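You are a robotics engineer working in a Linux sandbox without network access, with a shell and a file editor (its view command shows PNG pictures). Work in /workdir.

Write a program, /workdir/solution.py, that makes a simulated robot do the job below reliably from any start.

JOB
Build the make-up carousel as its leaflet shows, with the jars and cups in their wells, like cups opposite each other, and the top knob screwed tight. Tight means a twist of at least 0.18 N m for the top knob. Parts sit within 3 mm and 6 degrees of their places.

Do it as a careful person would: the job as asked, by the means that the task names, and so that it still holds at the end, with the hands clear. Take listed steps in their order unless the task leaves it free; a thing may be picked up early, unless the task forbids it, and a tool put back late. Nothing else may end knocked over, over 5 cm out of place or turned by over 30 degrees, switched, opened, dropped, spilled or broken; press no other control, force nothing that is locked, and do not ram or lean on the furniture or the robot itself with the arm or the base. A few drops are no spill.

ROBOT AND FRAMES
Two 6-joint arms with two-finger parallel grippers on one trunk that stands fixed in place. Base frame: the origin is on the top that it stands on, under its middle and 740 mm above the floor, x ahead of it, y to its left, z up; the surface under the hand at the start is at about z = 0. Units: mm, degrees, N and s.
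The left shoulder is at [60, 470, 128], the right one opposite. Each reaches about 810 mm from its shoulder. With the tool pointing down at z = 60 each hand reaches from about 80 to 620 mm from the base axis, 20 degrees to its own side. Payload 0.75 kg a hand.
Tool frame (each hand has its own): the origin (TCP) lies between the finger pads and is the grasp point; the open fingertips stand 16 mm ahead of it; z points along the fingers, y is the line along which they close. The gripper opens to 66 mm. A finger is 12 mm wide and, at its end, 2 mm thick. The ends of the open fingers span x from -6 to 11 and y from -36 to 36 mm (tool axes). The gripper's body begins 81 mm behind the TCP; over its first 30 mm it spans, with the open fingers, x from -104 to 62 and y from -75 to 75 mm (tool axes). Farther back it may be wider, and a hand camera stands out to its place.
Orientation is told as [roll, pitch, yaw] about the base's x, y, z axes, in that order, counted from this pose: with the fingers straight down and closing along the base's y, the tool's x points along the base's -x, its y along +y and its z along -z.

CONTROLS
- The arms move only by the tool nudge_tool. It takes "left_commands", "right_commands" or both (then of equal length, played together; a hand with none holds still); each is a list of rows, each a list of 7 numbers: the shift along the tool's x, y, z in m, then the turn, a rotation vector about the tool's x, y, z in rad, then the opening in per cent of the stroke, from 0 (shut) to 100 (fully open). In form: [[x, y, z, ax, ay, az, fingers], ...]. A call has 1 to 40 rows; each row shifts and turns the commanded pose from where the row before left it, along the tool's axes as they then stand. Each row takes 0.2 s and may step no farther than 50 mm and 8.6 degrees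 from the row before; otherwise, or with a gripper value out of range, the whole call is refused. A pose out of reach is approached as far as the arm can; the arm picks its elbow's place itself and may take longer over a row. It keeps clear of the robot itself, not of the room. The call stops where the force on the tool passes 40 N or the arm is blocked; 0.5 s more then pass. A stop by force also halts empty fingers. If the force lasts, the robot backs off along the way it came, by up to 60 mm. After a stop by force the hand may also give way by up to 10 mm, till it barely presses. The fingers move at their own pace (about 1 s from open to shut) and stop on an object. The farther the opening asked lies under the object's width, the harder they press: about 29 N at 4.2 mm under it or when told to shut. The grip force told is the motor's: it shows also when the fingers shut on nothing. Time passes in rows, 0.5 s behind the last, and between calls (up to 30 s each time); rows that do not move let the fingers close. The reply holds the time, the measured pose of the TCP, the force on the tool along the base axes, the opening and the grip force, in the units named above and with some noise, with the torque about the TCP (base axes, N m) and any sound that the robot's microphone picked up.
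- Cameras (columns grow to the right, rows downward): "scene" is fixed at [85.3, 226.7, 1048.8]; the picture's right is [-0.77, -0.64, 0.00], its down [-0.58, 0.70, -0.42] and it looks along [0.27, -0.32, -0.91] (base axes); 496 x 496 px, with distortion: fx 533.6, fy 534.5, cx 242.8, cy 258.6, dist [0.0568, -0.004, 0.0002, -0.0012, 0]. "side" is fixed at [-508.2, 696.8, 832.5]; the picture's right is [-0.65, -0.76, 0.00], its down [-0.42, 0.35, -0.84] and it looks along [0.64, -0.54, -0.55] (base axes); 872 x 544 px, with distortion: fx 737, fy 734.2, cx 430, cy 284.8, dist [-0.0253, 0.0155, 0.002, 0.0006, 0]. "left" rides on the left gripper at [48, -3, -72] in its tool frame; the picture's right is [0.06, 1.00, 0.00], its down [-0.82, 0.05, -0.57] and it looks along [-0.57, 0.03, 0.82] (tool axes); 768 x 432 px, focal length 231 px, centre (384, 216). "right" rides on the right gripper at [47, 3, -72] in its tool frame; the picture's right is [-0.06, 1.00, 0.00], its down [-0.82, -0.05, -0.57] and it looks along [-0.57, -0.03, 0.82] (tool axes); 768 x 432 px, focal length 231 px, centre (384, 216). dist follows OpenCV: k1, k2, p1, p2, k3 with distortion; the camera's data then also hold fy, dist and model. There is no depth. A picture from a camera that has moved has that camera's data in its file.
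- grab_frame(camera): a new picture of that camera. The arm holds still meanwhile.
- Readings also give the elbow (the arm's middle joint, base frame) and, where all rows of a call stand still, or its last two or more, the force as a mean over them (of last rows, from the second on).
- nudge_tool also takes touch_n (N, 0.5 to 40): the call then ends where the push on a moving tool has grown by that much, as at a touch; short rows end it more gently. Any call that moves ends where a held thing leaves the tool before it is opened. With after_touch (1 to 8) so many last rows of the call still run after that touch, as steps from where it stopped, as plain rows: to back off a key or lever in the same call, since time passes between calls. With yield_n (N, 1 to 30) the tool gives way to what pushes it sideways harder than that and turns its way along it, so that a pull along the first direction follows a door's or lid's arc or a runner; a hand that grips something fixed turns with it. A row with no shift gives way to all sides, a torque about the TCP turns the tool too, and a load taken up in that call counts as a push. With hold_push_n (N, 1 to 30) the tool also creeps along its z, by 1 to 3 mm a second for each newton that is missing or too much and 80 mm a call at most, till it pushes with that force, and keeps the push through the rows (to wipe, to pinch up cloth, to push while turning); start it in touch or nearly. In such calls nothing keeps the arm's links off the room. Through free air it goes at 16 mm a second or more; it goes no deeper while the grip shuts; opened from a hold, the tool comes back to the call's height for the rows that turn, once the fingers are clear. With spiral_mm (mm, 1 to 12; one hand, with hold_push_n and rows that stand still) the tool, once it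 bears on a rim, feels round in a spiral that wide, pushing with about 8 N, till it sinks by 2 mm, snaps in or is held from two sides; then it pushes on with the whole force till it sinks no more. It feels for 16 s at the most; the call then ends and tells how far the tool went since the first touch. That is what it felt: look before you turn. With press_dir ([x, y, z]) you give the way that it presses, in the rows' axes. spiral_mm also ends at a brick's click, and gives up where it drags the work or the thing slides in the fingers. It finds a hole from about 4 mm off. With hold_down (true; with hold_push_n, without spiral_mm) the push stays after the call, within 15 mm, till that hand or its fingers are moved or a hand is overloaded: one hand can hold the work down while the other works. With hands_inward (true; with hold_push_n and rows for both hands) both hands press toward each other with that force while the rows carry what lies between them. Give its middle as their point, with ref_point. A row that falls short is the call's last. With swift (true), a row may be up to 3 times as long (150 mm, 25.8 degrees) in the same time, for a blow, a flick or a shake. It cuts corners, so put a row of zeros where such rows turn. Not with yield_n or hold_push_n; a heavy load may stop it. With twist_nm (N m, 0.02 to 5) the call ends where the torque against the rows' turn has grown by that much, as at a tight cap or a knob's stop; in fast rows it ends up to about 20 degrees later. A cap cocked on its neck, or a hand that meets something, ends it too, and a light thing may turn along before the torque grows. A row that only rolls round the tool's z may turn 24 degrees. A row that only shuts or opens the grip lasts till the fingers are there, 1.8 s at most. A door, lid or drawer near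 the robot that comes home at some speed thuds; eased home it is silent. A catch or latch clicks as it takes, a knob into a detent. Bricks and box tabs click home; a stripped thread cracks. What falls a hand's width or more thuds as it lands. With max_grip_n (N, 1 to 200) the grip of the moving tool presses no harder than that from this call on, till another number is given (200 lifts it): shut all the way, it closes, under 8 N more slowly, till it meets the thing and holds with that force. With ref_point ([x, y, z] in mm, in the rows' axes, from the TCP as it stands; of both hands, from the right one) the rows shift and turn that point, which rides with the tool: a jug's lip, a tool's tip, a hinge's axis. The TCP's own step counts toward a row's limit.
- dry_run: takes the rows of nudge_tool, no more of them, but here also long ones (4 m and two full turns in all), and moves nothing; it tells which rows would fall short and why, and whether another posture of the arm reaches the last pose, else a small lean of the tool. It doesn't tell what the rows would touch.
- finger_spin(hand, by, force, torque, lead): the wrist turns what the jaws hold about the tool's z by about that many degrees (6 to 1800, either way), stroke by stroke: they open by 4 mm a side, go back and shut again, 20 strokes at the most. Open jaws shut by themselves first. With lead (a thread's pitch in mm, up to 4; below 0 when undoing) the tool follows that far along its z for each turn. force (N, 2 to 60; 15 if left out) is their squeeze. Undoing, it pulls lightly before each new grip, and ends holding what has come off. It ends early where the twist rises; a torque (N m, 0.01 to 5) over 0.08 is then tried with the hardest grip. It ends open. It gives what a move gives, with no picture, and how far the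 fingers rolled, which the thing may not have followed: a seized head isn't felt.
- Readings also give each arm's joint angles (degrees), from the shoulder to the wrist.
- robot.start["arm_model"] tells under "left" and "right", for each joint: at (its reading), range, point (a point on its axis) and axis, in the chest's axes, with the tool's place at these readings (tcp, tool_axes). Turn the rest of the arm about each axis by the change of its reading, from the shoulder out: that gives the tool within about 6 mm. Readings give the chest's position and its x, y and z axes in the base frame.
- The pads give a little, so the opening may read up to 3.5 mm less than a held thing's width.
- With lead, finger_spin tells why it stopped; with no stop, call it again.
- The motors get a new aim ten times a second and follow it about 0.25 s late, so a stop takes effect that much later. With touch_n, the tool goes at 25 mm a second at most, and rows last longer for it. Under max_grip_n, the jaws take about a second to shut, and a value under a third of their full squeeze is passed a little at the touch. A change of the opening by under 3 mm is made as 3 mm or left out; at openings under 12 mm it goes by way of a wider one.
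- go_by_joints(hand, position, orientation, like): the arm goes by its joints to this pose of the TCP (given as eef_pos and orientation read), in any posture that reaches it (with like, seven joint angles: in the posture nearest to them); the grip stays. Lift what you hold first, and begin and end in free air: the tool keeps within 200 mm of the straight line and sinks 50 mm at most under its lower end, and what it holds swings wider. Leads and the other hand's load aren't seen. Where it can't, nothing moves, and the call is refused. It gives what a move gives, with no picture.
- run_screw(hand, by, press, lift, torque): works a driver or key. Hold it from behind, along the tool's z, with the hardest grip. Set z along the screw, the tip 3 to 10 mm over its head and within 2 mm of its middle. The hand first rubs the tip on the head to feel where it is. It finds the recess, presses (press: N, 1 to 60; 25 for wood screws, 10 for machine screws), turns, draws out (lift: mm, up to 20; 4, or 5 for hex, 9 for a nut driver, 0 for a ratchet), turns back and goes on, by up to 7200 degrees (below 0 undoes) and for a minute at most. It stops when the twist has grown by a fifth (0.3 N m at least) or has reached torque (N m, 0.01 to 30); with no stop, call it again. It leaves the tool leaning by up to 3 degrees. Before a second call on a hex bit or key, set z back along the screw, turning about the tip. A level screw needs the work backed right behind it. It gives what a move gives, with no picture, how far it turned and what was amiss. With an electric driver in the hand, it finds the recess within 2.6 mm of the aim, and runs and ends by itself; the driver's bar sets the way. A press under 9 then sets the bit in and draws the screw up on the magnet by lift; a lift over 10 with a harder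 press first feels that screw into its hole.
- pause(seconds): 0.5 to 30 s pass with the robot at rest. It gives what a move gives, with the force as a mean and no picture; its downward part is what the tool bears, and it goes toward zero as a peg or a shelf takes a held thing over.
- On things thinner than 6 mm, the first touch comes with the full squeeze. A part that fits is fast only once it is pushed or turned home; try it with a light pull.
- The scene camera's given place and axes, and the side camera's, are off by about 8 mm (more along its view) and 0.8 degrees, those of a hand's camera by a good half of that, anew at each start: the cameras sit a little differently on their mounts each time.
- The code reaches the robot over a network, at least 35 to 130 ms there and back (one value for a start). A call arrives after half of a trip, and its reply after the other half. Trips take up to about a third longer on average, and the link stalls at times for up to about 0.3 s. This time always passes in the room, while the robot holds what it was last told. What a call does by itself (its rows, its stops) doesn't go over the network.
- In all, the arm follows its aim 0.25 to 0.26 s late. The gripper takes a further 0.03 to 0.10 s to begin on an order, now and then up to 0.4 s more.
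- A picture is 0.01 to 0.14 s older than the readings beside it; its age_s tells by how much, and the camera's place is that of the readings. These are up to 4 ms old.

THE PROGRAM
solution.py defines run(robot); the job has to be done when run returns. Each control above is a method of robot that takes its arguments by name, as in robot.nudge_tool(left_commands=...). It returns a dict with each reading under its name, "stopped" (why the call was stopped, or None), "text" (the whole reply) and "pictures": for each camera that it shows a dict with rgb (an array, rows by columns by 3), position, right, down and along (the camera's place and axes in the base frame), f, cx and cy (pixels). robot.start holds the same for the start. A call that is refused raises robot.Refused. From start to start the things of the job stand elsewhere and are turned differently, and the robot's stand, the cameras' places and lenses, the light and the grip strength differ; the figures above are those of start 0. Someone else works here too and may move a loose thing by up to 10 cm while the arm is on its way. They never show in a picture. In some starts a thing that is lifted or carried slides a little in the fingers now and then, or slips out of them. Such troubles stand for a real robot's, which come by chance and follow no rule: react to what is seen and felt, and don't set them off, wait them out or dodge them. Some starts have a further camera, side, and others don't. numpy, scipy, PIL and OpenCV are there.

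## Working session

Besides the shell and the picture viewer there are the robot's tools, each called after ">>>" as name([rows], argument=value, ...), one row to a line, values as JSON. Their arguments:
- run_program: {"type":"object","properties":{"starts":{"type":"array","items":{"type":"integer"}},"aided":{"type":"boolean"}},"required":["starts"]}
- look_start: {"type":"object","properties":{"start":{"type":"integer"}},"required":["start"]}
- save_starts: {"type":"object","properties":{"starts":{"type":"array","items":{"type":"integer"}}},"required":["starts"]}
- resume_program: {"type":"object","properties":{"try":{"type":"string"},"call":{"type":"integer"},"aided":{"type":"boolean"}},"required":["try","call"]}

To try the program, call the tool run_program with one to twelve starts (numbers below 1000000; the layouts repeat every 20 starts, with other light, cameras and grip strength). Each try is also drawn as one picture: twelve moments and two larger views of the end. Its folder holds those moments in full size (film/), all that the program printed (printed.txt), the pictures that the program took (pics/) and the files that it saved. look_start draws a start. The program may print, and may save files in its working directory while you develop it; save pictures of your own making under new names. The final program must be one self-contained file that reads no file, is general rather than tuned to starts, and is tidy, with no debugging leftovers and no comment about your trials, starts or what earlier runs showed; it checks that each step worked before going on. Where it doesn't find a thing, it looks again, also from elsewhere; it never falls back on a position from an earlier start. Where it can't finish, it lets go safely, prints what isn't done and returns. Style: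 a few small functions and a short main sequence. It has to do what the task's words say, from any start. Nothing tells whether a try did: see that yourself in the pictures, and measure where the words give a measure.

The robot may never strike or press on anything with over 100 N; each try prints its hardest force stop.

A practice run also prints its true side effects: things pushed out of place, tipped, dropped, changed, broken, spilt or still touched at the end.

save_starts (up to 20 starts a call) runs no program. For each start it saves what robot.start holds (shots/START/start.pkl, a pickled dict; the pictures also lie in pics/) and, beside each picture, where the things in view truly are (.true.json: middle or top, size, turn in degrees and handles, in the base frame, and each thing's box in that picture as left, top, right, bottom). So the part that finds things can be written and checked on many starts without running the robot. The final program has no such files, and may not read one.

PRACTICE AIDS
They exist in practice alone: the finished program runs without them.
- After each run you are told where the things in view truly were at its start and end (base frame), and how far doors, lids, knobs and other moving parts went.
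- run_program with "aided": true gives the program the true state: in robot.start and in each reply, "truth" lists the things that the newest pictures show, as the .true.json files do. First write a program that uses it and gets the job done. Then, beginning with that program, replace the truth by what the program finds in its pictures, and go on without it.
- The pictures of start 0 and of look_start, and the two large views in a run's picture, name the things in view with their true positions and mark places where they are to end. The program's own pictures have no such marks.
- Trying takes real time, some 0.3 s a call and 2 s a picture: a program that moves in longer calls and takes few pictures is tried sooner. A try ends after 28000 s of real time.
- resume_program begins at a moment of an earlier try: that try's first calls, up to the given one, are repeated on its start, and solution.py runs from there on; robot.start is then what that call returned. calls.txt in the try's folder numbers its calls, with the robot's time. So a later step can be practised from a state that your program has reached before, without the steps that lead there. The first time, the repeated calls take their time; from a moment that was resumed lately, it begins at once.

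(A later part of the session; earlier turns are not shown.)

```bash
cd /workdir/dev; cat src/c_view.py src/c_wparts.py src/d_cal.py
```

```text
# ---------------------------------------------------------------- pictures and outlines

TINT = 2    # marks those points of an outline where the part's tint ends, whatever the brightness does
# A finger's hull: tool x, distance out from its pad, tool z.
FINGER = np.array([(9, 0, 16), (-2, 0, 16), (9, 3, 16), (18, 12, -32), (26, 10, -50), (27, 50, -50), (-14, 0, -90), (-14, 50, -90)])


def camera_pose(picture):
    return frame(picture['position'], axes=[picture[axis] for axis in ('right', 'down', 'along')])


class View:
    """A picture of a hand's camera, with that camera's true pose."""

    def __init__(self, arm, picture):
        self.arm, self.q, self.width = arm, arm.q, arm.width
        self.rgb = picture['rgb'].astype(np.float32)
        self.focal, self.middle = picture['f'], np.array([picture['cx'], picture['cy']]) - .5
        self.place()

    def place(self):
        self.pose, tool = self.arm.camera(self.q), self.arm.true_pose(self.q)
        self.free = np.pad(np.ones(np.array(self.rgb.shape[:2]) - 8, np.uint8), 4)
        for side in (1, -1):
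            self.cover(carried(tool, (FINGER + [0, self.width / 2, 0]) * [1, side, 1]))

    def cover(self, points):
        """Leaves out the part of the picture that these points span."""
        hull = cv2.convexHull(self.project(points).astype(np.int32))
        cv2.fillConvexPoly(self.free, hull, 0)
        cv2.polylines(self.free, [hull], True, 0, 8)

    def project(self, points):
        local = carried(inv(self.pose), points)
        return np.clip(local[..., :2] / np.maximum(local[..., 2:], 1) * self.focal + self.middle, -9e3, 9e3)

    def sample(self, pixels, image=None, method=cv2.INTER_CUBIC):
        grid = pixels.reshape(len(pixels), -1, 2).astype(np.float32)
        values = cv2.remap(self.rgb if image is None else image, grid, None, method)
        return values.reshape(*pixels.shape[:-1], -1)

    def shows(self, pixels):
        return self.sample(pixels, self.free, cv2.INTER_NEAREST)[..., 0] > 0

    def edges(self, part, pose, reach):
        """For each point of the part's outline: how it moves with the pose, how far off an edge is, and how strong."""
        outline = part.outline(carried(inv(pose), self.pose[:3, 3]))
        points = carried(pose, outline[:, :3])
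        pixels = self.project(points)
        along = self.project(carried(pose, outline[:, :3] + .2 * outline[:, 3:6])) - pixels
        along /= norm(along, axis=1, keepdims=True) + 1e-9
        across = along[:, ::-1] * [-1, 1]
        steps = np.arange(-reach - 1, reach + 1.1, .5)
        line = pixels[:, None] + steps[:, None] * across[:, None]
        colours = sum(self.sample(line + k * along[:, None]) for k in (-1, 0, 1)) / 3
        kind = outline[:, 6:7]
        unlike = 200 * norm(self.tint(colours) - part.tint, axis=2, keepdims=True).clip(0, .35)
        colours = np.where(kind[..., None] == TINT, unlike, colours)
        change, steps = colours[:, 2:] - colours[:, :-2], steps[2:-2]
        slope = np.where(abs(kind) == 1, np.maximum(change.mean(2) * kind, 0), np.sqrt((change ** 2).mean(2)))
        before, here, after = slope[:, :-2], slope[:, 1:-1], slope[:, 2:]
        peaks = here * (here >= before) * (here > after) * np.exp(-.5 * (steps / reach) ** 2)
        best = np.arange(len(outline)), peaks.argmax(1)
        shift = steps[best[1]] + .25 * (before - after)[best] / np.minimum((before - 2 * here + after)[best], -1e-6)
        strength = here[best] * (peaks[best] > 0) / (colours.mean((1, 2)) + 30)
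        local = carried(inv(self.pose), points)
        depth = np.maximum(local[:, 2:], 1)
        pull = np.c_[across, -(across * local[:, :2] / depth).sum(1)] * self.focal / depth @ self.pose[:3, :3].T
        jacobian = np.c_[pull, np.radians(np.cross(points - pose[:3, 3], pull))]
        return jacobian, shift, np.where(self.shows(pixels), strength, np.nan)

    def tint(self, colours):
        """Log red and log blue over green."""
        shade = np.log(colours.clip(0) + 5)
        return shade[..., ::2] - shade[..., 1:2] - self.arm.white

    def tints(self, points):
        pixels = self.project(points)
        return self.tint(self.sample(pixels)[self.shows(pixels)])


class Fit:
    """Moves a part's outline, by about the spread at most, onto the edges in the views.
    seen is the share of it that is in view, and support the share of that which lies on edges."""

    def __init__(self, views, part, guess, spread, reaches=(8, 5, 3, 2, 1.5), start=(0, 0, 0)):
        self.view, self.part, self.pose = views[0], part, frame(start) @ guess
        prior = np.diag(1 / np.array(spread, float) ** 2)
        for reach in reaches:
            jacobian, shift, strength = map(np.concatenate, zip(*(view.edges(part, self.pose, reach) for view in views)))
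            step, strayed, clear = np.zeros(6), gap(self.pose, guess), strength > .03
            for scale in np.maximum([reach, reach / 2, reach / 4, reach / 5], .35):
                weight = clear / (1 + ((shift - jacobian @ step) / scale) ** 2) / max(1, reach / 2) ** 2
                self.information = jacobian.T @ (jacobian * weight[:, None])
                step = np.linalg.solve(self.information + prior, jacobian.T @ (weight * shift) - prior @ strayed)
            self.pose = nudged(self.pose, step)
        seen = np.isfinite(strength)
        self.seen, self.support = seen.mean(), (clear & (abs(shift - jacobian @ step) < .8)).sum() / max(seen.sum(), 1)


def best_fit(views, part, guess, spread, ways=((3, 0, 0), (0, 3, 0))):
    """The best of the fits that start at the guess and to both sides of it."""
    starts = [np.zeros(3), *ways, *np.negative(ways)]
    fits = [Fit(views, part, guess, spread, (6, 4, 3, 2, 1.5), start) for start in starts]
    return max(fits, key=lambda fit: fit.support - .01 * norm(gap(fit.pose, guess)[:3]))

# ---------------------------------------------------------------- the parts (origin: middle of the underside)

WHITE, GREY, BRASS, PINK, TEAL, PURPLE = (0, 0), (0, .06), (.15, -.35), (.35, .12), (-.53, .03), (.23, .44)
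LEANS = (0, -12, 12, -24, 24)
PAD = np.array([3, 0, 9])       # the point between the fingertips that meets a part's axis


def arc(radius, height, sign, centre=(0, 0), count=40, middle=0, half=np.pi):
    """Outline rows: point, tangent and contrast (1: brighter outside, -1: brighter inside, 0: either)."""
    angle = middle + half * ((np.arange(count) + .5) / count * 2 - 1)
    cos, sin, one = np.cos(angle), np.sin(angle), np.ones(count)
    return np.c_[centre[0] + radius * cos, centre[1] + radius * sin, height * one, -sin, cos, 0 * one, sign * one]


def segment(first, last, count, kind=0):
    first, last = np.array(first, float), np.array(last, float)
    share = (np.arange(count)[:, None] + .5) / count
    return np.c_[first + share * (last - first), np.tile((last - first) / norm(last - first), (count, 1)), np.full(count, kind)]


class Part:
    """A round part. It is taken across its width, at the height grip, with the fingers at one of the leans."""
    spins = turns = range(0, 360, 20)       # the turns that make no difference to the hand, and to the part's seat

    def __init__(self, name, count, tint, radius, height, grip, bands=(), circles=(), leans=LEANS, squeeze=200, weight=.2):
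        self.name, self.count, self.tint = name, count, tint
        self.radius, self.height, self.width, self.grip = radius, height, 2 * radius, grip
        self.bands, self.circles = bands, list(circles)     # heights of the edges round its side; edges on its top
        self.leans, self.squeeze, self.weight = leans, squeeze, weight

    def grasps(self, leans):
        """Poses of the tool in the part's frame."""
        return [pointing((0, 0, self.grip + min(abs(lean), 24) / 12), 0, lean) @ frame(-PAD) for lean in leans]

    def outline(self, eye):
        """The edges that show from the eye, a point in the part's own frame."""
        toward = np.arctan2(eye[1], eye[0])
        half = np.arccos(min(1, self.radius / norm(eye[:2])))
        low, high = self.bands[0], self.bands[-1]
        edges = self.circles * int(eye[2] > self.height)
        for height in self.bands:
            if height == high < eye[2] or height == low > eye[2]:
                edges.append(arc(self.radius, height, 0, count=48))
            elif half > .5:
                edges.append(arc(self.radius, height, 0, count=16, middle=toward, half=half))
        if half > .5:
            for x, y in arc(self.radius, 0, 0, count=2, middle=toward, half=2 * half)[:, :2]:
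                edges.append(segment((x, y, low), (x, y, high), int((high - low) / 3)))
        return np.vstack(edges)

    def surface(self):
        return np.vstack([arc(self.radius, z, 0, count=16)[:, :3] for z in np.linspace(0, self.height, 4)])

    def core(self):
        """Points that show the part's tint from any side."""
        return arc(.65 * self.radius, self.height - 3, 0, count=12)[:, :3]

    def lying(self):
        """Its pose on its side on the origin, with its top toward x."""
        return frame((0, 0, self.radius), (0, 90, 0)) @ frame((0, 0, -self.height / 2))

    def stances(self, fallen):
        """Poses in which it may rest on the origin: upright, or else askew on an edge, on its side, upside down."""
        if not fallen:
            return [np.eye(4)]
        middle = frame((0, 0, -self.height / 2))
        askew = [spin(turn) @ frame((0, 0, self.height / 2 + 4), (0, 18, 0)) @ middle for turn in range(0, 360, 90)]
        lying = [spin(turn) @ self.lying() for turn in range(0, 360, 15)]
        return askew + lying * (self.height > self.radius) + [frame((0, 0, self.height), (0, 180, 0))] * (self.height > 20)


class Disc(Part):
    """A wide, white part with a stem in its middle, by which it is taken."""

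    def __init__(self, name, radius, height, stem, grip, circles, weight):
        super().__init__(name, 1, WHITE, radius, height, grip, circles=circles, leans=[0], weight=weight)
        self.width = 2 * stem
        if len(circles) > 1:
            self.turns = range(0, 360, 90)

    def outline(self, eye):
        return np.vstack(self.circles)

    def core(self):
        return arc(.65 * self.radius, 6, 0, count=12)[:, :3]

    def stances(self, fallen):
        return [spin(turn) for turn in range(0, 90 if len(self.circles) > 1 else 1, 10)] * (not fallen)

    def surface(self):
        stem = [arc(self.width / 2, z, 0, count=6)[:, :3] for z in np.linspace(self.height, 20, self.height // 8)]
        return np.vstack(stem + [arc(self.radius, z, 0, count=48)[:, :3] for z in (0, self.circles[0][0, 2])])


class Divider(Part):
    spins = turns = (0, 180)

    def __init__(self):
        super().__init__('divider', 4, PINK, 35.7, 40, 31, leans=(-10, 0, 10, 20))
        self.width = 4

    def grasps(self, leans):
        return [frame((10, 0, self.grip), (0, lean, 0)) @ pointing((0, 0, 0), yaw) @ frame(-PAD) for yaw in (0, 180) for lean in leans]

    def outline(self, eye):
        x, y = np.array([self.radius, self.width / 2]) * np.where(eye[:2] < 0, -1, 1)
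        top, aside, beyond = self.height, int(abs(eye[1]) > 15), int(abs(eye[0]) > 42)
        edges = [segment((x, b, top), (-x, b, top), 20) for b in (y, -y)]
        edges += [segment((a, y, top), (a, -y, top), 3 if aside else 10, 0 if a == x and beyond else TINT) for a in (x, -x)]
        uprights = [(x, y), (-x, y)] * aside + [(x, -y)] * beyond
        return np.vstack(edges + [segment((a, b, 14), (a, b, top), 10) for a, b in uprights])

    def core(self):
        return segment((-30, 0, 37), (30, 0, 37), 12)[:, :3]

    def stances(self, fallen):
        stance = frame((0, self.height / 2, 2), (90, 0, 0)) if fallen else frame((0, 0, 3))
        return [spin(turn) @ stance for turn in range(0, 180, 10)]

    def surface(self):
        return np.array(list(itertools.product(np.linspace(-36, 36, 9), (-2, 2), (0, 20, 40))))


def tier(name, radius, height, rim, hub, pitch, well, well_top):
    circles = [arc(radius, rim, -1, count=160), arc(radius - 3.2, rim, 1, count=100),
               arc(hub, height, -1, count=36), arc(4.5, height, 1, count=24)]
    for centre in arc(pitch, 0, 0, count=4)[:, :2]:
        circles += [arc(well, well_top, 1, centre, 32), arc(well + 3, well_top, -1, centre, 32)]
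    return Disc(name, radius, height, hub, height - 6, circles, radius / 70)


FOOT = Disc('foot', 70, 166, 4, 120, [arc(70, 11.3, -1, count=160)], 6)
LARGE = tier('large tier', 90, 62, 18.1, 13, 56, 17.1, 9.4)
SMALL = tier('small tier', 68, 42, 11.1, 11, 43, 17.4, 10.3)
RING = Part('bearing ring', 1, GREY, 24, 10, 8.5, (0, 10), [arc(5.3, 10, 0, count=16)])
SLEEVE = Part('spacer sleeve', 1, PINK, 12.5, 16, 10, (0, 16), [arc(4.5, 14.5, 0, count=16)])
COLLAR = Part('collar', 1, BRASS, 12, 9, 8.5, (0, 9), [arc(4.5, 8, 0, count=16)])
KNOB = Part('top knob', 1, BRASS, 15, 24.3, 15, (7, 20.8), [arc(12, 24.3, 0)], leans=[0])
JAR = Part('powder jar', 4, GREY, 16.4, 29, 22, (2, 20, 28.8), squeeze=20)
TALL = Part('tall cup', 2, TEAL, 17, 38, 26, (1.5, 38), [arc(15, 38, 0)], squeeze=15)
LOW = Part('low cup', 2, PURPLE, 17, 26, 19, (1.5, 26), [arc(15, 26, 0)], squeeze=15)
DIVIDER = Divider()
PARTS = (LARGE, SMALL, FOOT, DIVIDER, RING, TALL, LOW, JAR, KNOB, SLEEVE, COLLAR)


class Thing:
    def __init__(self, part, pose):
        self.part, self.pose = part, pose

    def surface(self):
        return carried(self.pose, self.part.surface())

# ---------------------------------------------------------------- learning the arms' errors

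MAT = 8     # height of the mat that the parts lie on


def upright(pose, height):
    return frame((*pose[:2, 3], height), (0, 0, bearing(pose[:, 0])))


def calibrate(arms, sightings):
    """Fits the arms' errors to sightings (fits) of tiers that stand still on the mat. Gives the typical miss."""
    things = {fit.part: upright(fit.pose, MAT) for fit in sightings}
    size, unsteadiness = len(ERROR_SPREAD), np.diag([.2] * 3 + [.07] * 3) ** 2
    seen = [inv(fit.view.pose) @ fit.pose @ spin(90 * round(bearing((inv(fit.pose) @ things[fit.part])[:, 0]) / 90))
            for fit in sightings]
    prior = np.r_[np.tile(1 / ERROR_SPREAD ** 2, len(arms)), np.full(3 * len(things), 1e-4)]
    for sweep in range(6):
        normal = np.diag(prior)
        gradient = prior * np.r_[np.ravel([arm.errors for arm in arms]), np.zeros(3 * len(things))]
        for fit, relative in zip(sightings, seen):
            arm, thing = fit.view.arm, len(arms) * size + 3 * list(things).index(fit.part)
            miss, *varied = (gap(arm.camera(fit.view.q, arm.errors + change) @ relative, things[fit.part])
                             for change in .01 * np.eye(size + 1, size, -1))
            jacobian = np.zeros((6, len(prior)))
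            jacobian[:, arms.index(arm) * size:][:, :size] = (varied - miss).T / .01
            jacobian[[0, 1, 5], [thing, thing + 1, thing + 2]] = -1
            weight = fit.information @ inv(np.eye(6) + unsteadiness @ fit.information)
            weight /= 1 + (sweep > 1) * (miss @ weight @ miss) / 16
            normal, gradient = normal + jacobian.T @ weight @ jacobian, gradient + jacobian.T @ weight @ miss
        step = -np.linalg.solve(normal, gradient)
        for arm, change in zip(arms, step[:len(arms) * size].reshape(-1, size)):
            arm.errors = arm.errors + change
        for part, (east, north, turn) in zip(list(things), step[len(arms) * size:].reshape(-1, 3)):
            things[part] = nudged(things[part], np.array([east, north, 0, 0, 0, turn]))
    for fit, relative in zip(sightings, seen):
        fit.view.place()
        fit.pose = fit.view.pose @ relative
    return np.percentile([norm((fit.pose - things[fit.part])[:3, 3]) for fit in sightings], 70)
```

```bash
cd /workdir/dev; cat src/e_plan.py src/f_find.py src/g_bench.py
```

```text
# ---------------------------------------------------------------- keeping clear of things

# Boxes round the hand, as x, y and z ranges; the fingers' y counts from their pads.
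FINGER_BOXES = np.array([[(-8 + end / 4, 14 - end / 4), (0, np.interp(end, [-50, -20, 0, 16], [25, 17, 9, 2])), (end, start)]
                         for start, end in itertools.pairwise([16, 10, 4, -2, -9, -17, -27, -45, -81])])
BODY_BOXES = np.array([[(-37, 30), (-77, 77), (-110, -81)], [(25, 63), (-12, 12), (-95, -72)],
                       [(-116, -37), (-23, 23), (-142, -95)], [(-40, 40), (-40, 40), (-225, -110)]], float)
CRUISE = 45     # the small parts that lie about are no higher


def clearance(tool, opening, obstacles):
    """How far the hand keeps from the obstacles' points; the table counts for all but the fingertips."""
    fingers = FINGER_BOXES + np.array([0, opening / 2, 0])[:, None]
    boxes = np.concatenate([fingers, fingers * [[1], [-1], [1]], BODY_BOXES])
    middle, half = boxes.mean(2), abs(np.diff(boxes)[..., 0]) / 2
    lowest = (carried(tool, middle)[:, 2] - half @ abs(tool[2, :3]))[middle[:, 2] < 0]
    local = carried(inv(tool), obstacles)
    local = local[(abs(local - [-25, 0, -105]) < [120, 107, 150]).all(1)]
    distance = (abs(local[:, None] - middle) - half).max(2)
    return min(distance.min(initial=30), lowest.min() - MAT + 4)


def headroom(arm, tool, obstacles):
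    """How far the hand and what it holds keep from the obstacles and from the table."""
    room = min(tool[2, 3] - 16 - CRUISE, clearance(tool, arm.width if arm.part else 66, obstacles))
    if arm.part:
        pose = tool @ arm.held
        x, y, z = carried(inv(pose), obstacles).T
        distance = np.max([np.hypot(x, y) - arm.part.radius, -z, z - arm.part.height], 0)
        room = min(room, distance.min(), carried(pose, arm.part.surface())[:, 2].min() - CRUISE)
    return room


def safe_height(arm, q, obstacles):
    """The height to which the tool has to rise from this posture to travel freely."""
    pose, rooms = arm.true_pose(q), []
    while not rooms or rooms[-1] < 20 and pose[2, 3] + 10 * len(rooms) < 330:
        q = arm.nearest(raised(pose, 10 * len(rooms)), q)
        rooms.append(headroom(arm, arm.true_pose(q), obstacles))
    return pose[2, 3] + 10 * np.argmax(np.array(rooms) > max(rooms) - 4)


def travel(arm, goal, obstacles):
    """Takes the tool to the goal: up, over whatever is in the way, and down."""
    postures = [arm.q] + arm.line(raised(goal, 10), 28)
    poses = [arm.true_pose(q) for q in postures]
    heights = maximum_filter1d([safe_height(arm, q, obstacles) for q in postures], 3)
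    heights = np.minimum(np.maximum.accumulate(heights), np.maximum.accumulate(heights[::-1])[::-1])
    lifts = heights - [pose[2, 3] for pose in poses]
    way = [(0, lift) for lift in np.arange(25, lifts[0], 25)] + list(enumerate(lifts))
    arm.follow([arm.nearest(raised(poses[i], lift), postures[i]) for i, lift in way], dwell=0)
    arm.arrive(goal)


def ease(arm, tools, opening, obstacles):
    """A score for working the tool through these poses; 0 is ideal."""
    if tilt(tools[0] @ DOWN) > 62 or abs(tools[0][2, 1]) > .4:
        return -np.inf
    postures, room = [None], 12
    for tool in tools:
        room = min(room, clearance(tool, opening, obstacles))
        postures.append(arm.solve(tool, postures[-1]) if room > 1 else None)
        if postures[-1] is None:
            return -np.inf
    q = np.array(postures[1:])
    strain = np.maximum(0, [q[:, 4].max() - 108, 30 - q[:, 4].min(), (48 - q[:, 2].min()) * .7, abs(q[:, 3]).max() - 40,
                            abs(q[:, 5]).max() - 150])
    return 40 / 12 - 40 / room - strain.sum() / 2 - abs(q[0, 5]) / 200 - 30 * abs(tools[0][2, 1])


def best(options):
    """Of options that begin with their score, the best; None if none is possible."""
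    return max((option for option in options if option and option[0] > -np.inf), key=lambda option: option[0], default=None)


def block(low, high, step=12):
    """Points on the top and the sides of a box."""
    axes = [np.linspace(a, b, int((b - a) / step) + 2) for a, b in zip(low, high)]
    points = np.array(list(itertools.product(*axes)))
    return points[np.isclose(points, low)[:, :2].any(1) | np.isclose(points, high).any(1)]


# ---------------------------------------------------------------- finding the parts

CELL = 3
SURE = .6       # the share of an outline that has to lie on edges
TABLE = np.stack(np.meshgrid(np.arange(0., 570, CELL), np.arange(-600., 600, CELL), indexing='ij'), -1)


def plan_view(views, height):
    """The table as from straight above, at this height: in each cell the median log colour that the views show."""
    points, layers = np.dstack([TABLE, height + 0 * TABLE[..., 0]]), []
    for view in views:
        pixels, rays = view.project(points), view.pose[:3, 3] - points
        shown = view.shows(pixels) & (rays[..., 2] > .55 * norm(rays, axis=2))
        shade = np.log(view.sample(pixels, method=cv2.INTER_LINEAR) + 5) - np.insert(view.arm.white, 1, 0)
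        layers.append(np.where(shown[..., None], shade, np.nan).astype(np.float32))
    with warnings.catch_warnings(action='ignore'):
        return np.nanmedian(layers, 0)


def edge_field(plan):
    """The plan's edges as complex numbers of twice their angle, near 1 in size where an edge is clear."""
    down, across = np.gradient(plan, axis=(0, 1))
    field = np.nan_to_num(((across - 1j * down) ** 2).mean(2))
    return field / (abs(field) + .002)


def from_above(part, stance):
    """The points and directions of the part's outline, as from high above."""
    outline = part.outline(carried(inv(stance), (1, 0, 900)))
    outline = np.c_[carried(stance, outline[:, :3]), outline[:, 3:6] @ stance[:3, :3].T]
    return outline[abs(outline[:, 5]) < .7]


def matches(field, outline, least):
    """The places on the table where the outline fits the edges, each after its score."""
    cells = np.round(outline[:, :2] / CELL).astype(int)
    size = abs(cells).max()
    kernel = np.zeros((2 * size + 1, 2 * size + 1), complex)
    np.add.at(kernel, tuple((size - cells).T), np.exp(-2j * np.arctan2(outline[:, 4], outline[:, 3])))
    score = fftconvolve(field, kernel / len(cells), 'same').real
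    return [(score[i, j], TABLE[i, j]) for i, j in np.argwhere((score == maximum_filter(score, 7)) & (score > least))]


def sight_tier(view, part):
    """Searches one picture, whose camera need not be known well, for a tier. Gives its fit or None."""
    field, fits = edge_field(cv2.GaussianBlur(plan_view([view], 20), (5, 5), 1.2)), []
    rim = np.vstack([arc(part.radius * size, 0, 0, count=90) for size in (.96, 1, 1.04)])
    for _, place in sorted(matches(field, rim, .25), key=lambda match: -match[0])[:3]:
        spread = [15, 15, 15, 3, 3, 8]
        rough = [Fit([view], part, frame((*place, MAT), (0, 0, turn)), spread, (8, 6, 4, 3)) for turn in range(0, 90, 15)]
        fits.append(Fit([view], part, max(rough, key=lambda fit: fit.support).pose, spread, (4, 3, 2, 1.5)))
    return max((fit for fit in fits if fit.support > .6 and fit.seen > .6), key=lambda fit: fit.support, default=None)


def find_mat(views):
    """The mat's corners with the lowest and the highest x and y."""
    plan = plan_view(views, MAT)
    bluish = np.uint8(plan[..., 2] - plan[..., 0] > -.1)
    _, labels, sizes, _ = cv2.connectedComponentsWithStats(cv2.morphologyEx(bluish, cv2.MORPH_OPEN, np.ones((3, 3))))
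    mat = labels == 1 + sizes[1:, cv2.CC_STAT_AREA].argmax()
    rows, columns = (np.flatnonzero(share > .25 * share.max()) for share in (mat.mean(1), mat.mean(0)))
    return TABLE[rows[0], columns[0]] - CELL / 2, TABLE[rows[-1], columns[-1]] + CELL / 2


def floor_at(mat, places):
    return MAT * ((places > mat[0]) & (places < mat[1])).all(-1)


def examine(views, part, guess):
    """Fits the part in those views of one arm that show that place best. Gives the fit, or None if it is not there."""
    core = carried(guess, part.core())
    views = sorted((view for view in views if view.shows(view.project(core)).mean() > .8),
                   key=lambda view: norm(view.pose[:3, 3] - core[0]))
    views = [view for view in views if view.arm is views[0].arm][:4]
    if not views or norm(np.median(np.vstack([view.tints(core) for view in views]), 0) - part.tint) > .22:
        return None
    spread = [4, 4, 3] + ([1, 1, 5] if tilt(guess) < 1 else [8, 8, 8])
    fit = Fit(views, part, guess, spread, (5, 3, 1.5))
    if fit.support > SURE / 2:
        fit = best_fit(views, part, guess, spread)
        fit.support = np.mean([Fit([view], part, fit.pose, [1] * 6, (2, 1.5)).support for view in views])
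    return fit if fit.support > SURE else None


def locate(views, mat, found):
    """Adds to the things found those parts that they lack and that lie on the table, the upright ones first."""
    fields, found = {}, list(found)

    def taken(pose):
        return any(norm(middle(thing.part, thing.pose)[:2] - pose[:2, 3]) < thing.part.width / 2 + 9 or
                   isinstance(thing.part, Disc) and norm(thing.pose[:2, 3] - pose[:2, 3]) < thing.part.radius for thing in found)

    for fallen, part in itertools.product((False, True), PARTS):
        missing, guesses = part.count - sum(thing.part is part for thing in found), []
        for stance in part.stances(fallen) * (missing > 0):
            outline = from_above(part, stance)
            height = 6 * round(np.median(outline[:, 2]) / 6)
            if height not in fields:
                fields[height] = edge_field(plan_view(views, floor_at(mat, TABLE) + height))
            guesses += [(score, frame((*place, floor_at(mat, place))), stance) for score, place in matches(fields[height], outline, .25)]
        guesses = sorted((guess for guess in guesses if not taken(guess[1])), key=lambda guess: -guess[0])
        fits = [(examine(views, part, place @ stance), stance) for _, place, stance in guesses[:300]]
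        for fit, stance in sorted((entry for entry in fits if entry[0]), key=lambda entry: -entry[0].support):
            if missing and not taken(fit.pose @ frame((0, 0, part.height / 2))):
                floor = MAT * (fit.pose[2, 3] - stance[2, 3] > MAT / 2)
                found.append(Thing(part, fit.pose if fallen else upright(fit.pose, floor + stance[2, 3])))
                missing -= 1
    return found


def middle(part, pose):
    return carried(pose, (0, 0, part.height / 2))


# ---------------------------------------------------------------- the bench

SIDES = {'left': 1, 'right': -1}
HIGH = 215      # at this height the fingers pass over the whole carousel
ROBOT = np.vstack([arc(55 if z < 60 else 35, z, 0, (min(0, 130 - z) / 3, 0), 24) for z in range(10, 500, 20)] +
                  [arc(110 if z < 20 else 72, z, 0, (60, y), 48) for z in range(10, 170, 16) for y in (470, -470)])[:, :3]


def fixtures(mat):
    """Points to keep off: the robot's own feet, the leaflet behind the mat and the box to its left."""
    (_, right), (back, left) = mat
    leaflet = [(back + 2 + z / 2, y, z) for z in range(0, 290, 15) for y in np.arange(right + 130, left - 130, 15)]
    return np.vstack([ROBOT, leaflet, block((200, left + 22, 0), (550, left + 90, 90))])


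class Bench:
    """The arms, and what they know of the table: its mat and fixtures, the loose parts and those built in."""

    def __init__(self, robot):
        self.arms = [Arm(robot, side) for side in SIDES]
        self.mat, self.fixtures, self.loose, self.built = None, ROBOT, [], []

    @property
    def base(self):
        """The uppermost disc of the build."""
        return [thing for thing in self.built if isinstance(thing.part, Disc)][-1]

    def obstacles(self, but=None):
        return np.vstack([self.fixtures] + [thing.surface() for thing in self.loose + self.built if thing is not but])

    def shift(self, pose, things):
        """Notes that the base, and these things with it, have gone to this pose."""
        change = pose @ inv(self.base.pose)
        for thing in things:
            thing.pose = change @ thing.pose

    def upper(self):
        """The base and what stands on it."""
        return self.built[self.built.index(self.base):]

    def sight_base(self, view):
        """Measures the build's place anew; tells whether the view shows enough of the base, and shows it there."""
        base, *load = self.upper()
        for thing in load:
            view.cover(thing.surface())
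        fit = Fit([view], base.part, base.pose, [4, 4, .6, .3, .3, 5])
        view.place()
        if fit.support > .45 and fit.seen > .15:
            self.shift(upright(fit.pose, base.pose[2, 3]), self.built)
            return True
        return False

    def park(self, arm):
        home = pointing((310, 380 * SIDES[arm.side], HIGH + 20), 0)
        if norm(gap(home, arm.pose)) > 25:
            travel(arm, home, self.obstacles())

    def reach(self, arm, tool):
        """Takes the tool to this pose, with the other arm out of the way."""
        self.park(self.arms[arm is self.arms[0]])
        travel(arm, tool, self.obstacles())

    def spots(self, part, room, but=None):
        """Places where the part stands level with this much room round its middle, and how much they have."""
        low, high = self.mat
        places = TABLE[::3, ::3].reshape(-1, 2)
        places = places[(places > [120, low[1]]).all(1) & (places < high).all(1)]
        space = KDTree(self.obstacles(but)[:, :2]).query(places)[0]
        level = abs(np.maximum(low - places, places - high).max(1)) > part.radius + 8
        places, space = places[level & (space > room)], space[level & (space > room)]
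        return np.c_[places, floor_at(self.mat, places)], space


def tour(bench, arm, tools):
    """Pictures from these poses, high over the table."""
    arm.opening = 66
    bench.reach(arm, tools[0])
    views = [arm.look()]
    for tool in tools[1:]:
        arm.move(tool)
        views.append(arm.look())
    return views


def lookouts(arm, yaw):
    places = (175, 310), (150, 110), (280, 110), (410, 110), (410, 340), (280, 340)
    return [pointing((x, y * SIDES[arm.side], HIGH), yaw) for x, y in places]


def all_round(arm, point):
    """Tool poses, all unlike, from which the camera sees the point."""
    tools = []
    for yaw, lean, roll, height in ((-135, 0, 10, 0), (-80, 20, -15, 0), (-25, -10, 15, 30), (25, 25, -15, 0),
                                    (80, 0, 15, 30), (135, 12, -10, 0)):
        tool = pointing((0, 0, HIGH + height), bearing(point - arm.pivots[0]) + yaw, lean) @ frame(turn=(roll, 0, 0))
        camera = tool @ arm.mount
        ray = camera[:3, :3] @ [0, -.45, 1]
        tool[:2, 3] = (point - camera[:3, 3] - ray * (point[2] - camera[2, 3]) / ray[2])[:2]
        tools.append(tool)
    return tools


def tiers_in(views):
    return [fit for view in views for part in (LARGE, SMALL) if (fit := sight_tier(view, part))]


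def learn(bench, views):
    """Learns from the tiers how arms and cameras really sit, then where the mat, the leaflet and the box are."""
    sightings = tiers_in(views)
    for arm in bench.arms:
        seen = [fit.pose[:3, 3] for fit in sightings if fit.view.arm is arm]
        if not seen:
            raise Trouble(f'the {arm.side} camera finds no tier')
        around = tour(bench, arm, all_round(arm, min(seen, key=lambda place: norm(place - arm.pivots[0]))))
        sightings += tiers_in(around)
        views += around
    miss = calibrate(bench.arms, sightings)
    for arm in bench.arms:
        arm.white += np.median(np.vstack([fit.view.tints(carried(fit.pose, fit.part.core()))
                                          for fit in sightings if fit.view.arm is arm]), 0)
    if miss > 1.5:
        raise Trouble('the pictures of the tiers do not agree')
    for view in views:
        view.place()
    bench.mat = find_mat(views)
    bench.fixtures = fixtures(bench.mat)


def survey(bench, yaws):
    """Finds where all parts are; while some are missing, it looks again with the cameras turned."""
    found = bench.built
    for yaw in yaws:
        views = [view for arm in bench.arms for view in tour(bench, arm, lookouts(arm, yaw))]
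        if bench.mat is None:
            learn(bench, views)
        if bench.built and not any(bench.sight_base(view) for view in views):
            continue
        for view, thing in itertools.product(views, bench.built):
            view.cover(thing.surface())
        found = locate(views, bench.mat, found)
        bench.loose = found[len(bench.built):]
        if len(found) == sum(part.count for part in PARTS):
            break
```

```bash
cd /workdir/dev; cat src/h_handle.py src/i_job.py
```

```text
# ---------------------------------------------------------------- handling a part

APPROACH = 45       # the height from which the hand comes down on a part


def gape(part):
    return min(66, part.width + 24)


def takes(bench, thing, leans):
    """The ways to take hold of the thing: score, arm and grasp (the tool's pose in the thing's frame)."""
    obstacles, ways = bench.obstacles(thing), []
    for arm, grasp in itertools.product(bench.arms, thing.part.grasps(leans)):
        cost = tilt(grasp @ DOWN) / 10 + norm(thing.pose[:3, 3] - arm.pivots[0]) / 500
        grasps = [spin(turn) @ grasp for turn in thing.part.spins]
        ways.append(best((ease(arm, [thing.pose @ grasp, raised(thing.pose @ grasp, APPROACH)], gape(thing.part), obstacles) - cost,
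                          arm, grasp) for grasp in grasps))
    return sorted(filter(None, ways), key=lambda way: -way[0])


def transfer(ways, part, paths, obstacles):
    """The best plan to take a part in one of the ways and bring it along one of the paths (lists of its poses):
    score, arm, grasp, the path's number and the part's turn about its own axis."""
    plan = None
    for score, arm, grasp in ways:
        if plan is None or plan[0] < score - 1:
            plan = best([plan] + [(score + ease(arm, [pose @ spin(turn) @ grasp for pose in path], part.width + 6, obstacles),
                                   arm, grasp, number, turn) for number, path in enumerate(paths) for turn in part.turns])
    return plan


def onto_table(ways, part, goals, obstacles):
    """The best arm, grasp and goal to put a part down, or None."""
    plan = transfer(ways, part, [[goal, raised(goal, APPROACH)] for goal in goals], obstacles)
    return plan and (*plan[1:3], goals[plan[3]] @ spin(plan[4]))


def sight(view, thing):
    """Measures anew where a thing rests; tells whether the view shows it there."""
    level = tilt(thing.pose) < 1
    spread = [4, 4, .2 if thing.part is DIVIDER else 1.5] + ([.5, .5, 4] if level else [4, 4, 4])
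    fit = best_fit([view], thing.part, thing.pose, spread)
    if fit.support > .5 and fit.seen > .3:
        thing.pose = upright(fit.pose, fit.pose[2, 3]) if level else fit.pose
        return True
    return False


def grasp_thing(bench, arm, thing, grasp):
    """Comes down on the thing, watching it, and shuts the fingers on it."""
    part = thing.part
    arm.opening = gape(part)
    bench.reach(arm, raised(thing.pose @ grasp, APPROACH))
    if not sight(arm.look(), thing):
        raise Trouble(f'the {part.name} is no longer there')
    arm.move(raised(thing.pose @ grasp, 25), 20)
    arm.settle(raised(thing.pose @ grasp, 14), 1.2)
    if not sight(arm.look(), thing):
        raise Trouble(f'the {part.name} is no longer there')
    arm.move(thing.pose @ grasp, 5)
    arm.grip(0, part.squeeze)
    if not arm.grips(part):
        raise Trouble(f'the fingers did not get the {part.name}')


def pick(bench, arm, thing, grasp):
    grasp_thing(bench, arm, thing, grasp)
    arm.hold(thing)
    bench.loose.remove(thing)
    arm.move(raised(arm.pose, 25), 8)


def sight_held(arm):
    """Measures how the part sits in the fingers. Gives the view, less what the part hides."""
    view = arm.look()
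    fit = best_fit([view], arm.part, arm.pose @ arm.held, [2, 2, 2, 3, 3, 1], [3 * arm.pose[:3, 0], 4 * arm.pose[:3, 2]])
    if not arm.grips(arm.part):
        raise Trouble(f'the {arm.part.name} has slipped')
    if fit.support > .5:
        arm.held = inv(arm.pose) @ fit.pose
    view.cover(carried(arm.pose @ arm.held, arm.part.surface()))
    return view


def release(arm, rise):
    """Lets go and lifts the hand. Gives the thing as it was left."""
    thing = Thing(arm.part, arm.pose @ arm.held)
    arm.grip(arm.width + 9)
    arm.hold(None)
    arm.move(raised(arm.pose, rise), 15)
    return thing


def set_down(bench, arm, goal):
    """Puts what the arm holds on the table."""
    bench.reach(arm, raised(goal, 12) @ inv(arm.held))
    sight_held(arm)
    arm.move(raised(goal, 5) @ inv(arm.held), 4)
    arm.press = arm.part.weight
    arm.move(raised(goal, -1.5) @ inv(arm.held), 3)
    arm.press = 0
    thing = release(arm, APPROACH + 10)
    thing.pose = frame((*(thing.pose - goal)[:2, 3], 0)) @ goal
    bench.loose.append(thing)
    if not sight(arm.look(), thing):
        raise Trouble(f'the {thing.part.name} does not rest where it was put')
    return thing


def open_places(bench, part):
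    """A few roomy places, far apart, to put the part down on."""
    places, space = bench.spots(part, part.radius + 25)
    chosen = []
    for place in places[np.argsort(norm(places - [340, 0, 0], axis=1) / 8 - np.minimum(space, part.radius + 60))]:
        if len(chosen) < 6 and all(norm(place - other) > 100 for other in chosen):
            chosen.append(place)
    return [frame(place) for place in chosen]


def rearrange(bench, thing):
    """Moves a thing that cannot be built in from where it is to an open place: upright if a hand can do that,
    else on its side, if possible so that it can be stood up from there."""
    part, places = thing.part, open_places(bench, thing.part)
    lying = [place @ spin(turn) @ part.lying() for place in places for turn in range(0, 360, 45) if tilt(thing.pose) > 45]
    handy = [goal for goal in lying if any(score > -10 for score, _, _ in takes(bench, Thing(part, goal), (-45, 45)))]
    ways = takes(bench, thing, range(-135, 136, 15))
    for goals in places, handy, lying:
        if plan := onto_table(ways, part, goals, bench.obstacles(thing)):
            arm, grasp, goal = plan
            pick(bench, arm, thing, grasp)
            return set_down(bench, arm, goal)
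    raise Trouble(f'no hand can get at the {part.name}')


# ---------------------------------------------------------------- the steps of the leaflet

SITE = (160, 3)         # where both arms reach all round the carousel
PRESS = 3               # a part is aimed this much under its seat
TIGHT = 2.2             # degrees by which the wrist trails its command at a twist of 0.3 N m


def heights(*values):
    return [frame((0, 0, value)) for value in values]


def around(radius, first, count):
    return [spin(first + 360 / count * i) @ frame((radius, 0, 4)) for i in range(count)]


def descent(entry, end=-PRESS):
    """The way onto the post or into a well that begins this high over the seat."""
    return heights(entry + 5, max(entry - 11, end), end)


# A divider goes in outer end first; the ring slides the last of its way, as the post meets the hand; the knob gets a first turn.
SLOTTING = [frame((0, 0, up), (0, pitch, 0)) for up, pitch in ((29, 14), (17, 14), (11, 9), (4, 3), (-PRESS, 0))]
STROKE = [spin(0), spin(-85), spin(-170)]
# The parts in their order, their seats on the uppermost disc so far, and the way into a seat.
LEAFLET = [(RING, heights(14), descent(152, 64)),
           (LARGE, heights(24), descent(142, 0)),
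           (DIVIDER, around(49.7, 0, 4), SLOTTING),
           (JAR, around(56, 45, 4), descent(5.4)),
           (SLEEVE, heights(62), descent(80)),
           (SMALL, heights(78), descent(64)),
           (TALL, around(43, 45, 2), descent(6.3)),
           (LOW, around(43, 135, 2), descent(6.3)),
           (COLLAR, heights(42), descent(22)),
           (KNOB, heights(58), heights(11) + [raised(turn, -PRESS) for turn in STROKE])]


def loose_one(bench, part):
    things = [thing for thing in bench.loose if thing.part is part]
    if not things:
        raise Trouble(f'no {part.name} is to be seen')
    return min(things, key=lambda thing: norm(thing.pose[:2, 3] - SITE))


def stand_foot(bench):
    """Brings the foot to a place with room for the whole carousel: each arm in turn takes it as near as it can."""
    for _ in range(4):
        foot = loose_one(bench, FOOT)
        site = min(bench.spots(FOOT, LARGE.radius + 5, foot)[0], key=lambda place: norm(place[:2] - SITE))
        if norm(site - foot.pose[:3, 3]) < 15:
            bench.loose.remove(foot)
            bench.built.append(Thing(FOOT, upright(foot.pose, site[2])))
            return
        ways = takes(bench, foot, (0, 12, 24))
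        if not ways:
            break
        _, arm, grasp = ways[0]
        pick(bench, arm, foot, grasp)
        swing = bearing(foot.pose[:3, 0]) - bearing(foot.pose[:3, 3] - arm.pivots[0])
        places = sorted(bench.spots(FOOT, FOOT.radius + 10)[0], key=lambda place: norm(place - site))
        goals = (frame(place, (0, 0, swing + bearing(place - arm.pivots[0]))) for place in places)
        set_down(bench, arm, next((goal for goal in goals if arm.solve(goal @ inv(arm.held)) is not None), arm.source))
    raise Trouble('the foot cannot be brought to a free place')


def turning(bench, thing, grasp, turns):
    """The best arm and grasp to take a built thing through these turns, after their score."""
    obstacles, opening = bench.obstacles(thing), thing.part.width + 12
    tools = [[thing.pose @ turn @ spin(start) @ grasp for turn in turns] for start in range(0, 360, 10)]
    plan = best((ease(arm, way + [raised(way[-1], APPROACH)], opening, obstacles), arm, inv(thing.pose) @ way[0])
                for arm in bench.arms for way in tools)
    if plan is None:
        raise Trouble(f'no hand can turn the {thing.part.name}')
    return plan


def turn_tier(bench, angle):
    tier = bench.base
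    _, arm, grasp = turning(bench, tier, *tier.part.grasps([0]), [spin(0), spin(angle / 2), spin(angle)])
    arm.opening = tier.part.width + 14
    bench.reach(arm, raised(tier.pose @ grasp, 100))
    if not bench.sight_base(arm.look()):
        raise Trouble('the carousel is no longer there')
    arm.move(raised(tier.pose @ grasp, 25), 20)
    arm.settle(raised(tier.pose @ grasp, 15), 1)
    arm.move(tier.pose @ grasp, 5)
    arm.grip(0)
    bench.shift(tier.pose @ spin(angle), bench.upper())
    arm.move(tier.pose @ grasp)
    arm.grip(tier.part.width + 12)
    arm.move(raised(arm.pose, 100), 15)
    if not bench.sight_base(arm.look()):
        raise Trouble('the tier did not turn as meant')


def plan_seating(bench, thing, seats, way):
    """The best plan to bring the thing into one of the seats; the large tier is turned if that brings a seat to hand."""
    ways, base, plans = takes(bench, thing, thing.part.leans), bench.base.pose, []
    for angle in (0, 45, -45, 90, -90) if ways and thing.part in (DIVIDER, JAR) else [0]:
        bench.shift(base @ spin(angle), bench.upper())
        plan = transfer(ways, thing.part, [[bench.base.pose @ seat @ step for step in way] for seat in seats], bench.obstacles(thing))
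        bench.shift(base, bench.upper())
        plans.append(plan and (plan[0] - 4 * (angle != 0), angle, *plan[1:]))
        if plan and plan[0] > ways[0][0] - 5:
            break
    return best(plans)


def insert(bench, arm, seat, way, turn):
    """Takes the held part along the way into its seat; where it is held up, it is lifted and tried a little aside."""
    def tool(step):
        return bench.base.pose @ seat @ step @ spin(turn) @ inv(arm.held)

    def lower(steps):
        for step in steps:
            arm.move(tool(step), 3 if norm(gap(tool(step), arm.pose)[:3]) < 25 else 7)
            if gap(arm.pose, tool(step))[2] > PRESS + np.clip(way[0][2, 3] / 4, 2.7, 4):
                return False
        return True

    bench.reach(arm, raised(tool(way[0]), 7))
    for aside in (0, 0), (0, 0), (1.5, 0), (-1.5, 0), (0, 1.5), (0, -1.5):
        if not bench.sight_base(sight_held(arm)) and not isinstance(arm.part, Disc):
            raise Trouble('the carousel is no longer there')
        steps = [frame((*aside, 0)) @ step for step in way]
        arm.settle(tool(steps[0]), .5)
        if lower(steps[1:]):
            return
        arm.move(raised(tool(steps[0]), 7), 6)
    raise Trouble(f'the {arm.part.name} does not go into its place')


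def check_seat(bench, arm, part, seat):
    """Looks from two sides whether the part is in its seat, and books it as built in or as loose."""
    views = [arm.look()]
    if not isinstance(part, Disc):
        bench.sight_base(views[0])
    goal = bench.base.pose @ seat
    for turn in 35, -70:
        arm.move(raised(nudged(arm.pose, np.r_[0, 0, 0, 0, 0, turn]), max(0, 170 - arm.pose[2, 3])))
        views.append(arm.look())
        fit = best_fit(views, part, goal, [2, 2, 3, 5, 5, 4])
        miss = gap(fit.pose, goal)
        if fit.support > .5 and norm(miss[:2]) < 3 and miss[2] < 3 and tilt(fit.pose) < 6:
            bench.built.append(Thing(part, upright(fit.pose, goal[2, 3])))
            return True
    if fit.support < .5:
        raise Trouble(f'the {part.name} is not in its place')
    bench.loose.append(Thing(part, fit.pose))
    return False


def build_in(bench, part, seats, way):
    """Fetches one such part and puts it into a free one of the seats."""
    seats = [seat for seat in seats if all(norm((bench.base.pose @ seat - thing.pose)[:3, 3]) > 6 for thing in bench.built)]
    for _ in range(6):
        thing = loose_one(bench, part)
        plan = plan_seating(bench, thing, seats, way)
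        if plan is None or plan[0] < -25:
            rearrange(bench, thing)
            continue
        _, angle, arm, grasp, number, turn = plan
        if angle:
            turn_tier(bench, angle)
        if isinstance(part, Disc):
            bench.reach(arm, bench.base.pose @ seats[number] @ way[0] @ spin(turn) @ grasp)
            if not bench.sight_base(arm.look()):
                raise Trouble('the carousel is no longer there')
        pick(bench, arm, thing, grasp)
        insert(bench, arm, seats[number], way, turn)
        release(arm, max(55, (way[0] - way[-1])[2, 3] + 10))
        if check_seat(bench, arm, part, seats[number]):
            return
    raise Trouble(f'the {part.name} could not be built in')


def stroke(arm, tool, press):
    """Grips the knob, turns it clockwise while bearing down so that the foot stays, and lets go.
    Gives the most by which the wrist trailed, a measure of the twist."""
    arm.settle(tool, 1)
    arm.synchronise(arm.aim)
    arm.grip(0)
    if not arm.grips(KNOB):
        raise Trouble('the fingers did not get the top knob')
    q, arm.press = arm.q, press
    roll = np.eye(6)[5] * -np.sign(arm.chain(q)[1][5, 5])
    command, turned, end, most = arm.slack(q)[0], 0, 165, 0
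    while turned < end and most < TIGHT:
        angles = turned + (np.array([5, 10, 15]) if most < .8 else np.array([4]))
        arm.play([command + roll * angle for angle in (*angles, angles[-1], angles[-1])])
        turned = angles[-1]
        most = max(most, turned + (command - arm.q) @ roll)
        if most > 1.2:
            end = min(end, turned + 60)
    arm.press = 0
    arm.play([arm.slack(np.where(roll, arm.q, q))[0]] * 3)
    arm.grip(KNOB.width + 10)
    return most


def tighten(bench):
    """Screws the knob down stroke by stroke, till it sits on the collar and bears the twist."""
    knob, hard = bench.built[-1], 0
    _, arm, grasp = turning(bench, knob, pointing((0, 0, 20), 0), STROKE)
    arm.opening = KNOB.width + 10
    bench.reach(arm, raised(knob.pose @ grasp, APPROACH))
    bench.sight_base(arm.look())
    for _ in range(24):
        if not sight(arm.look(), knob):
            raise Trouble('the top knob is not on the post')
        lag = stroke(arm, knob.pose @ grasp, 7 + 2 * hard)
        hard += lag > 1.2
        if lag >= TIGHT or hard > 2:
            break
    arm.move(raised(arm.pose, APPROACH), 15)
    view = arm.look()
    if lag < .8 * TIGHT or not (bench.sight_base(view) and sight(view, knob)) or (knob.pose - bench.base.pose)[2, 3] > 53.5:
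        raise Trouble('the top knob is not tight')


# ---------------------------------------------------------------- the job

def let_go(bench):
    """Puts back whatever is held, and takes both hands clear."""
    for arm in bench.arms:
        arm.press = 0
        arm.synchronise()
        if arm.part and arm.grips(arm.part):
            set_down(bench, arm, arm.source)
        if arm.opening == 0:
            arm.grip(arm.width + 12)
            arm.hold(None)
    for arm in sorted(bench.arms, key=lambda arm: abs(arm.pose[1, 3])):
        bench.park(arm)


def persist(bench, step, *details):
    """Does a step; when it fails, clears the hands, looks the table over and tries again."""
    for attempt in range(6):
        try:
            if attempt or bench.mat is None:
                let_go(bench)
                survey(bench, np.roll([0, 45, -45], attempt // 2))
            return step(bench, *details)
        except Trouble as trouble:
            print(f'Trouble: {trouble}.')
    raise Trouble


def run(robot):
    bench = Bench(robot)
    try:
        persist(bench, stand_foot)
        for part, seats, way in LEAFLET:
            for _ in seats:
                persist(bench, build_in, part, seats, way)
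        persist(bench, tighten)
        print('The carousel is built and its knob is tight.')
    except Trouble:
        built = [thing.part for thing in bench.built]
        print('Not done:', *(f'{part.name},' for part in PARTS if built.count(part) < part.count), 'tightening the knob.')
    for _ in range(3):
        with contextlib.suppress(Trouble):
            return let_go(bench)
```

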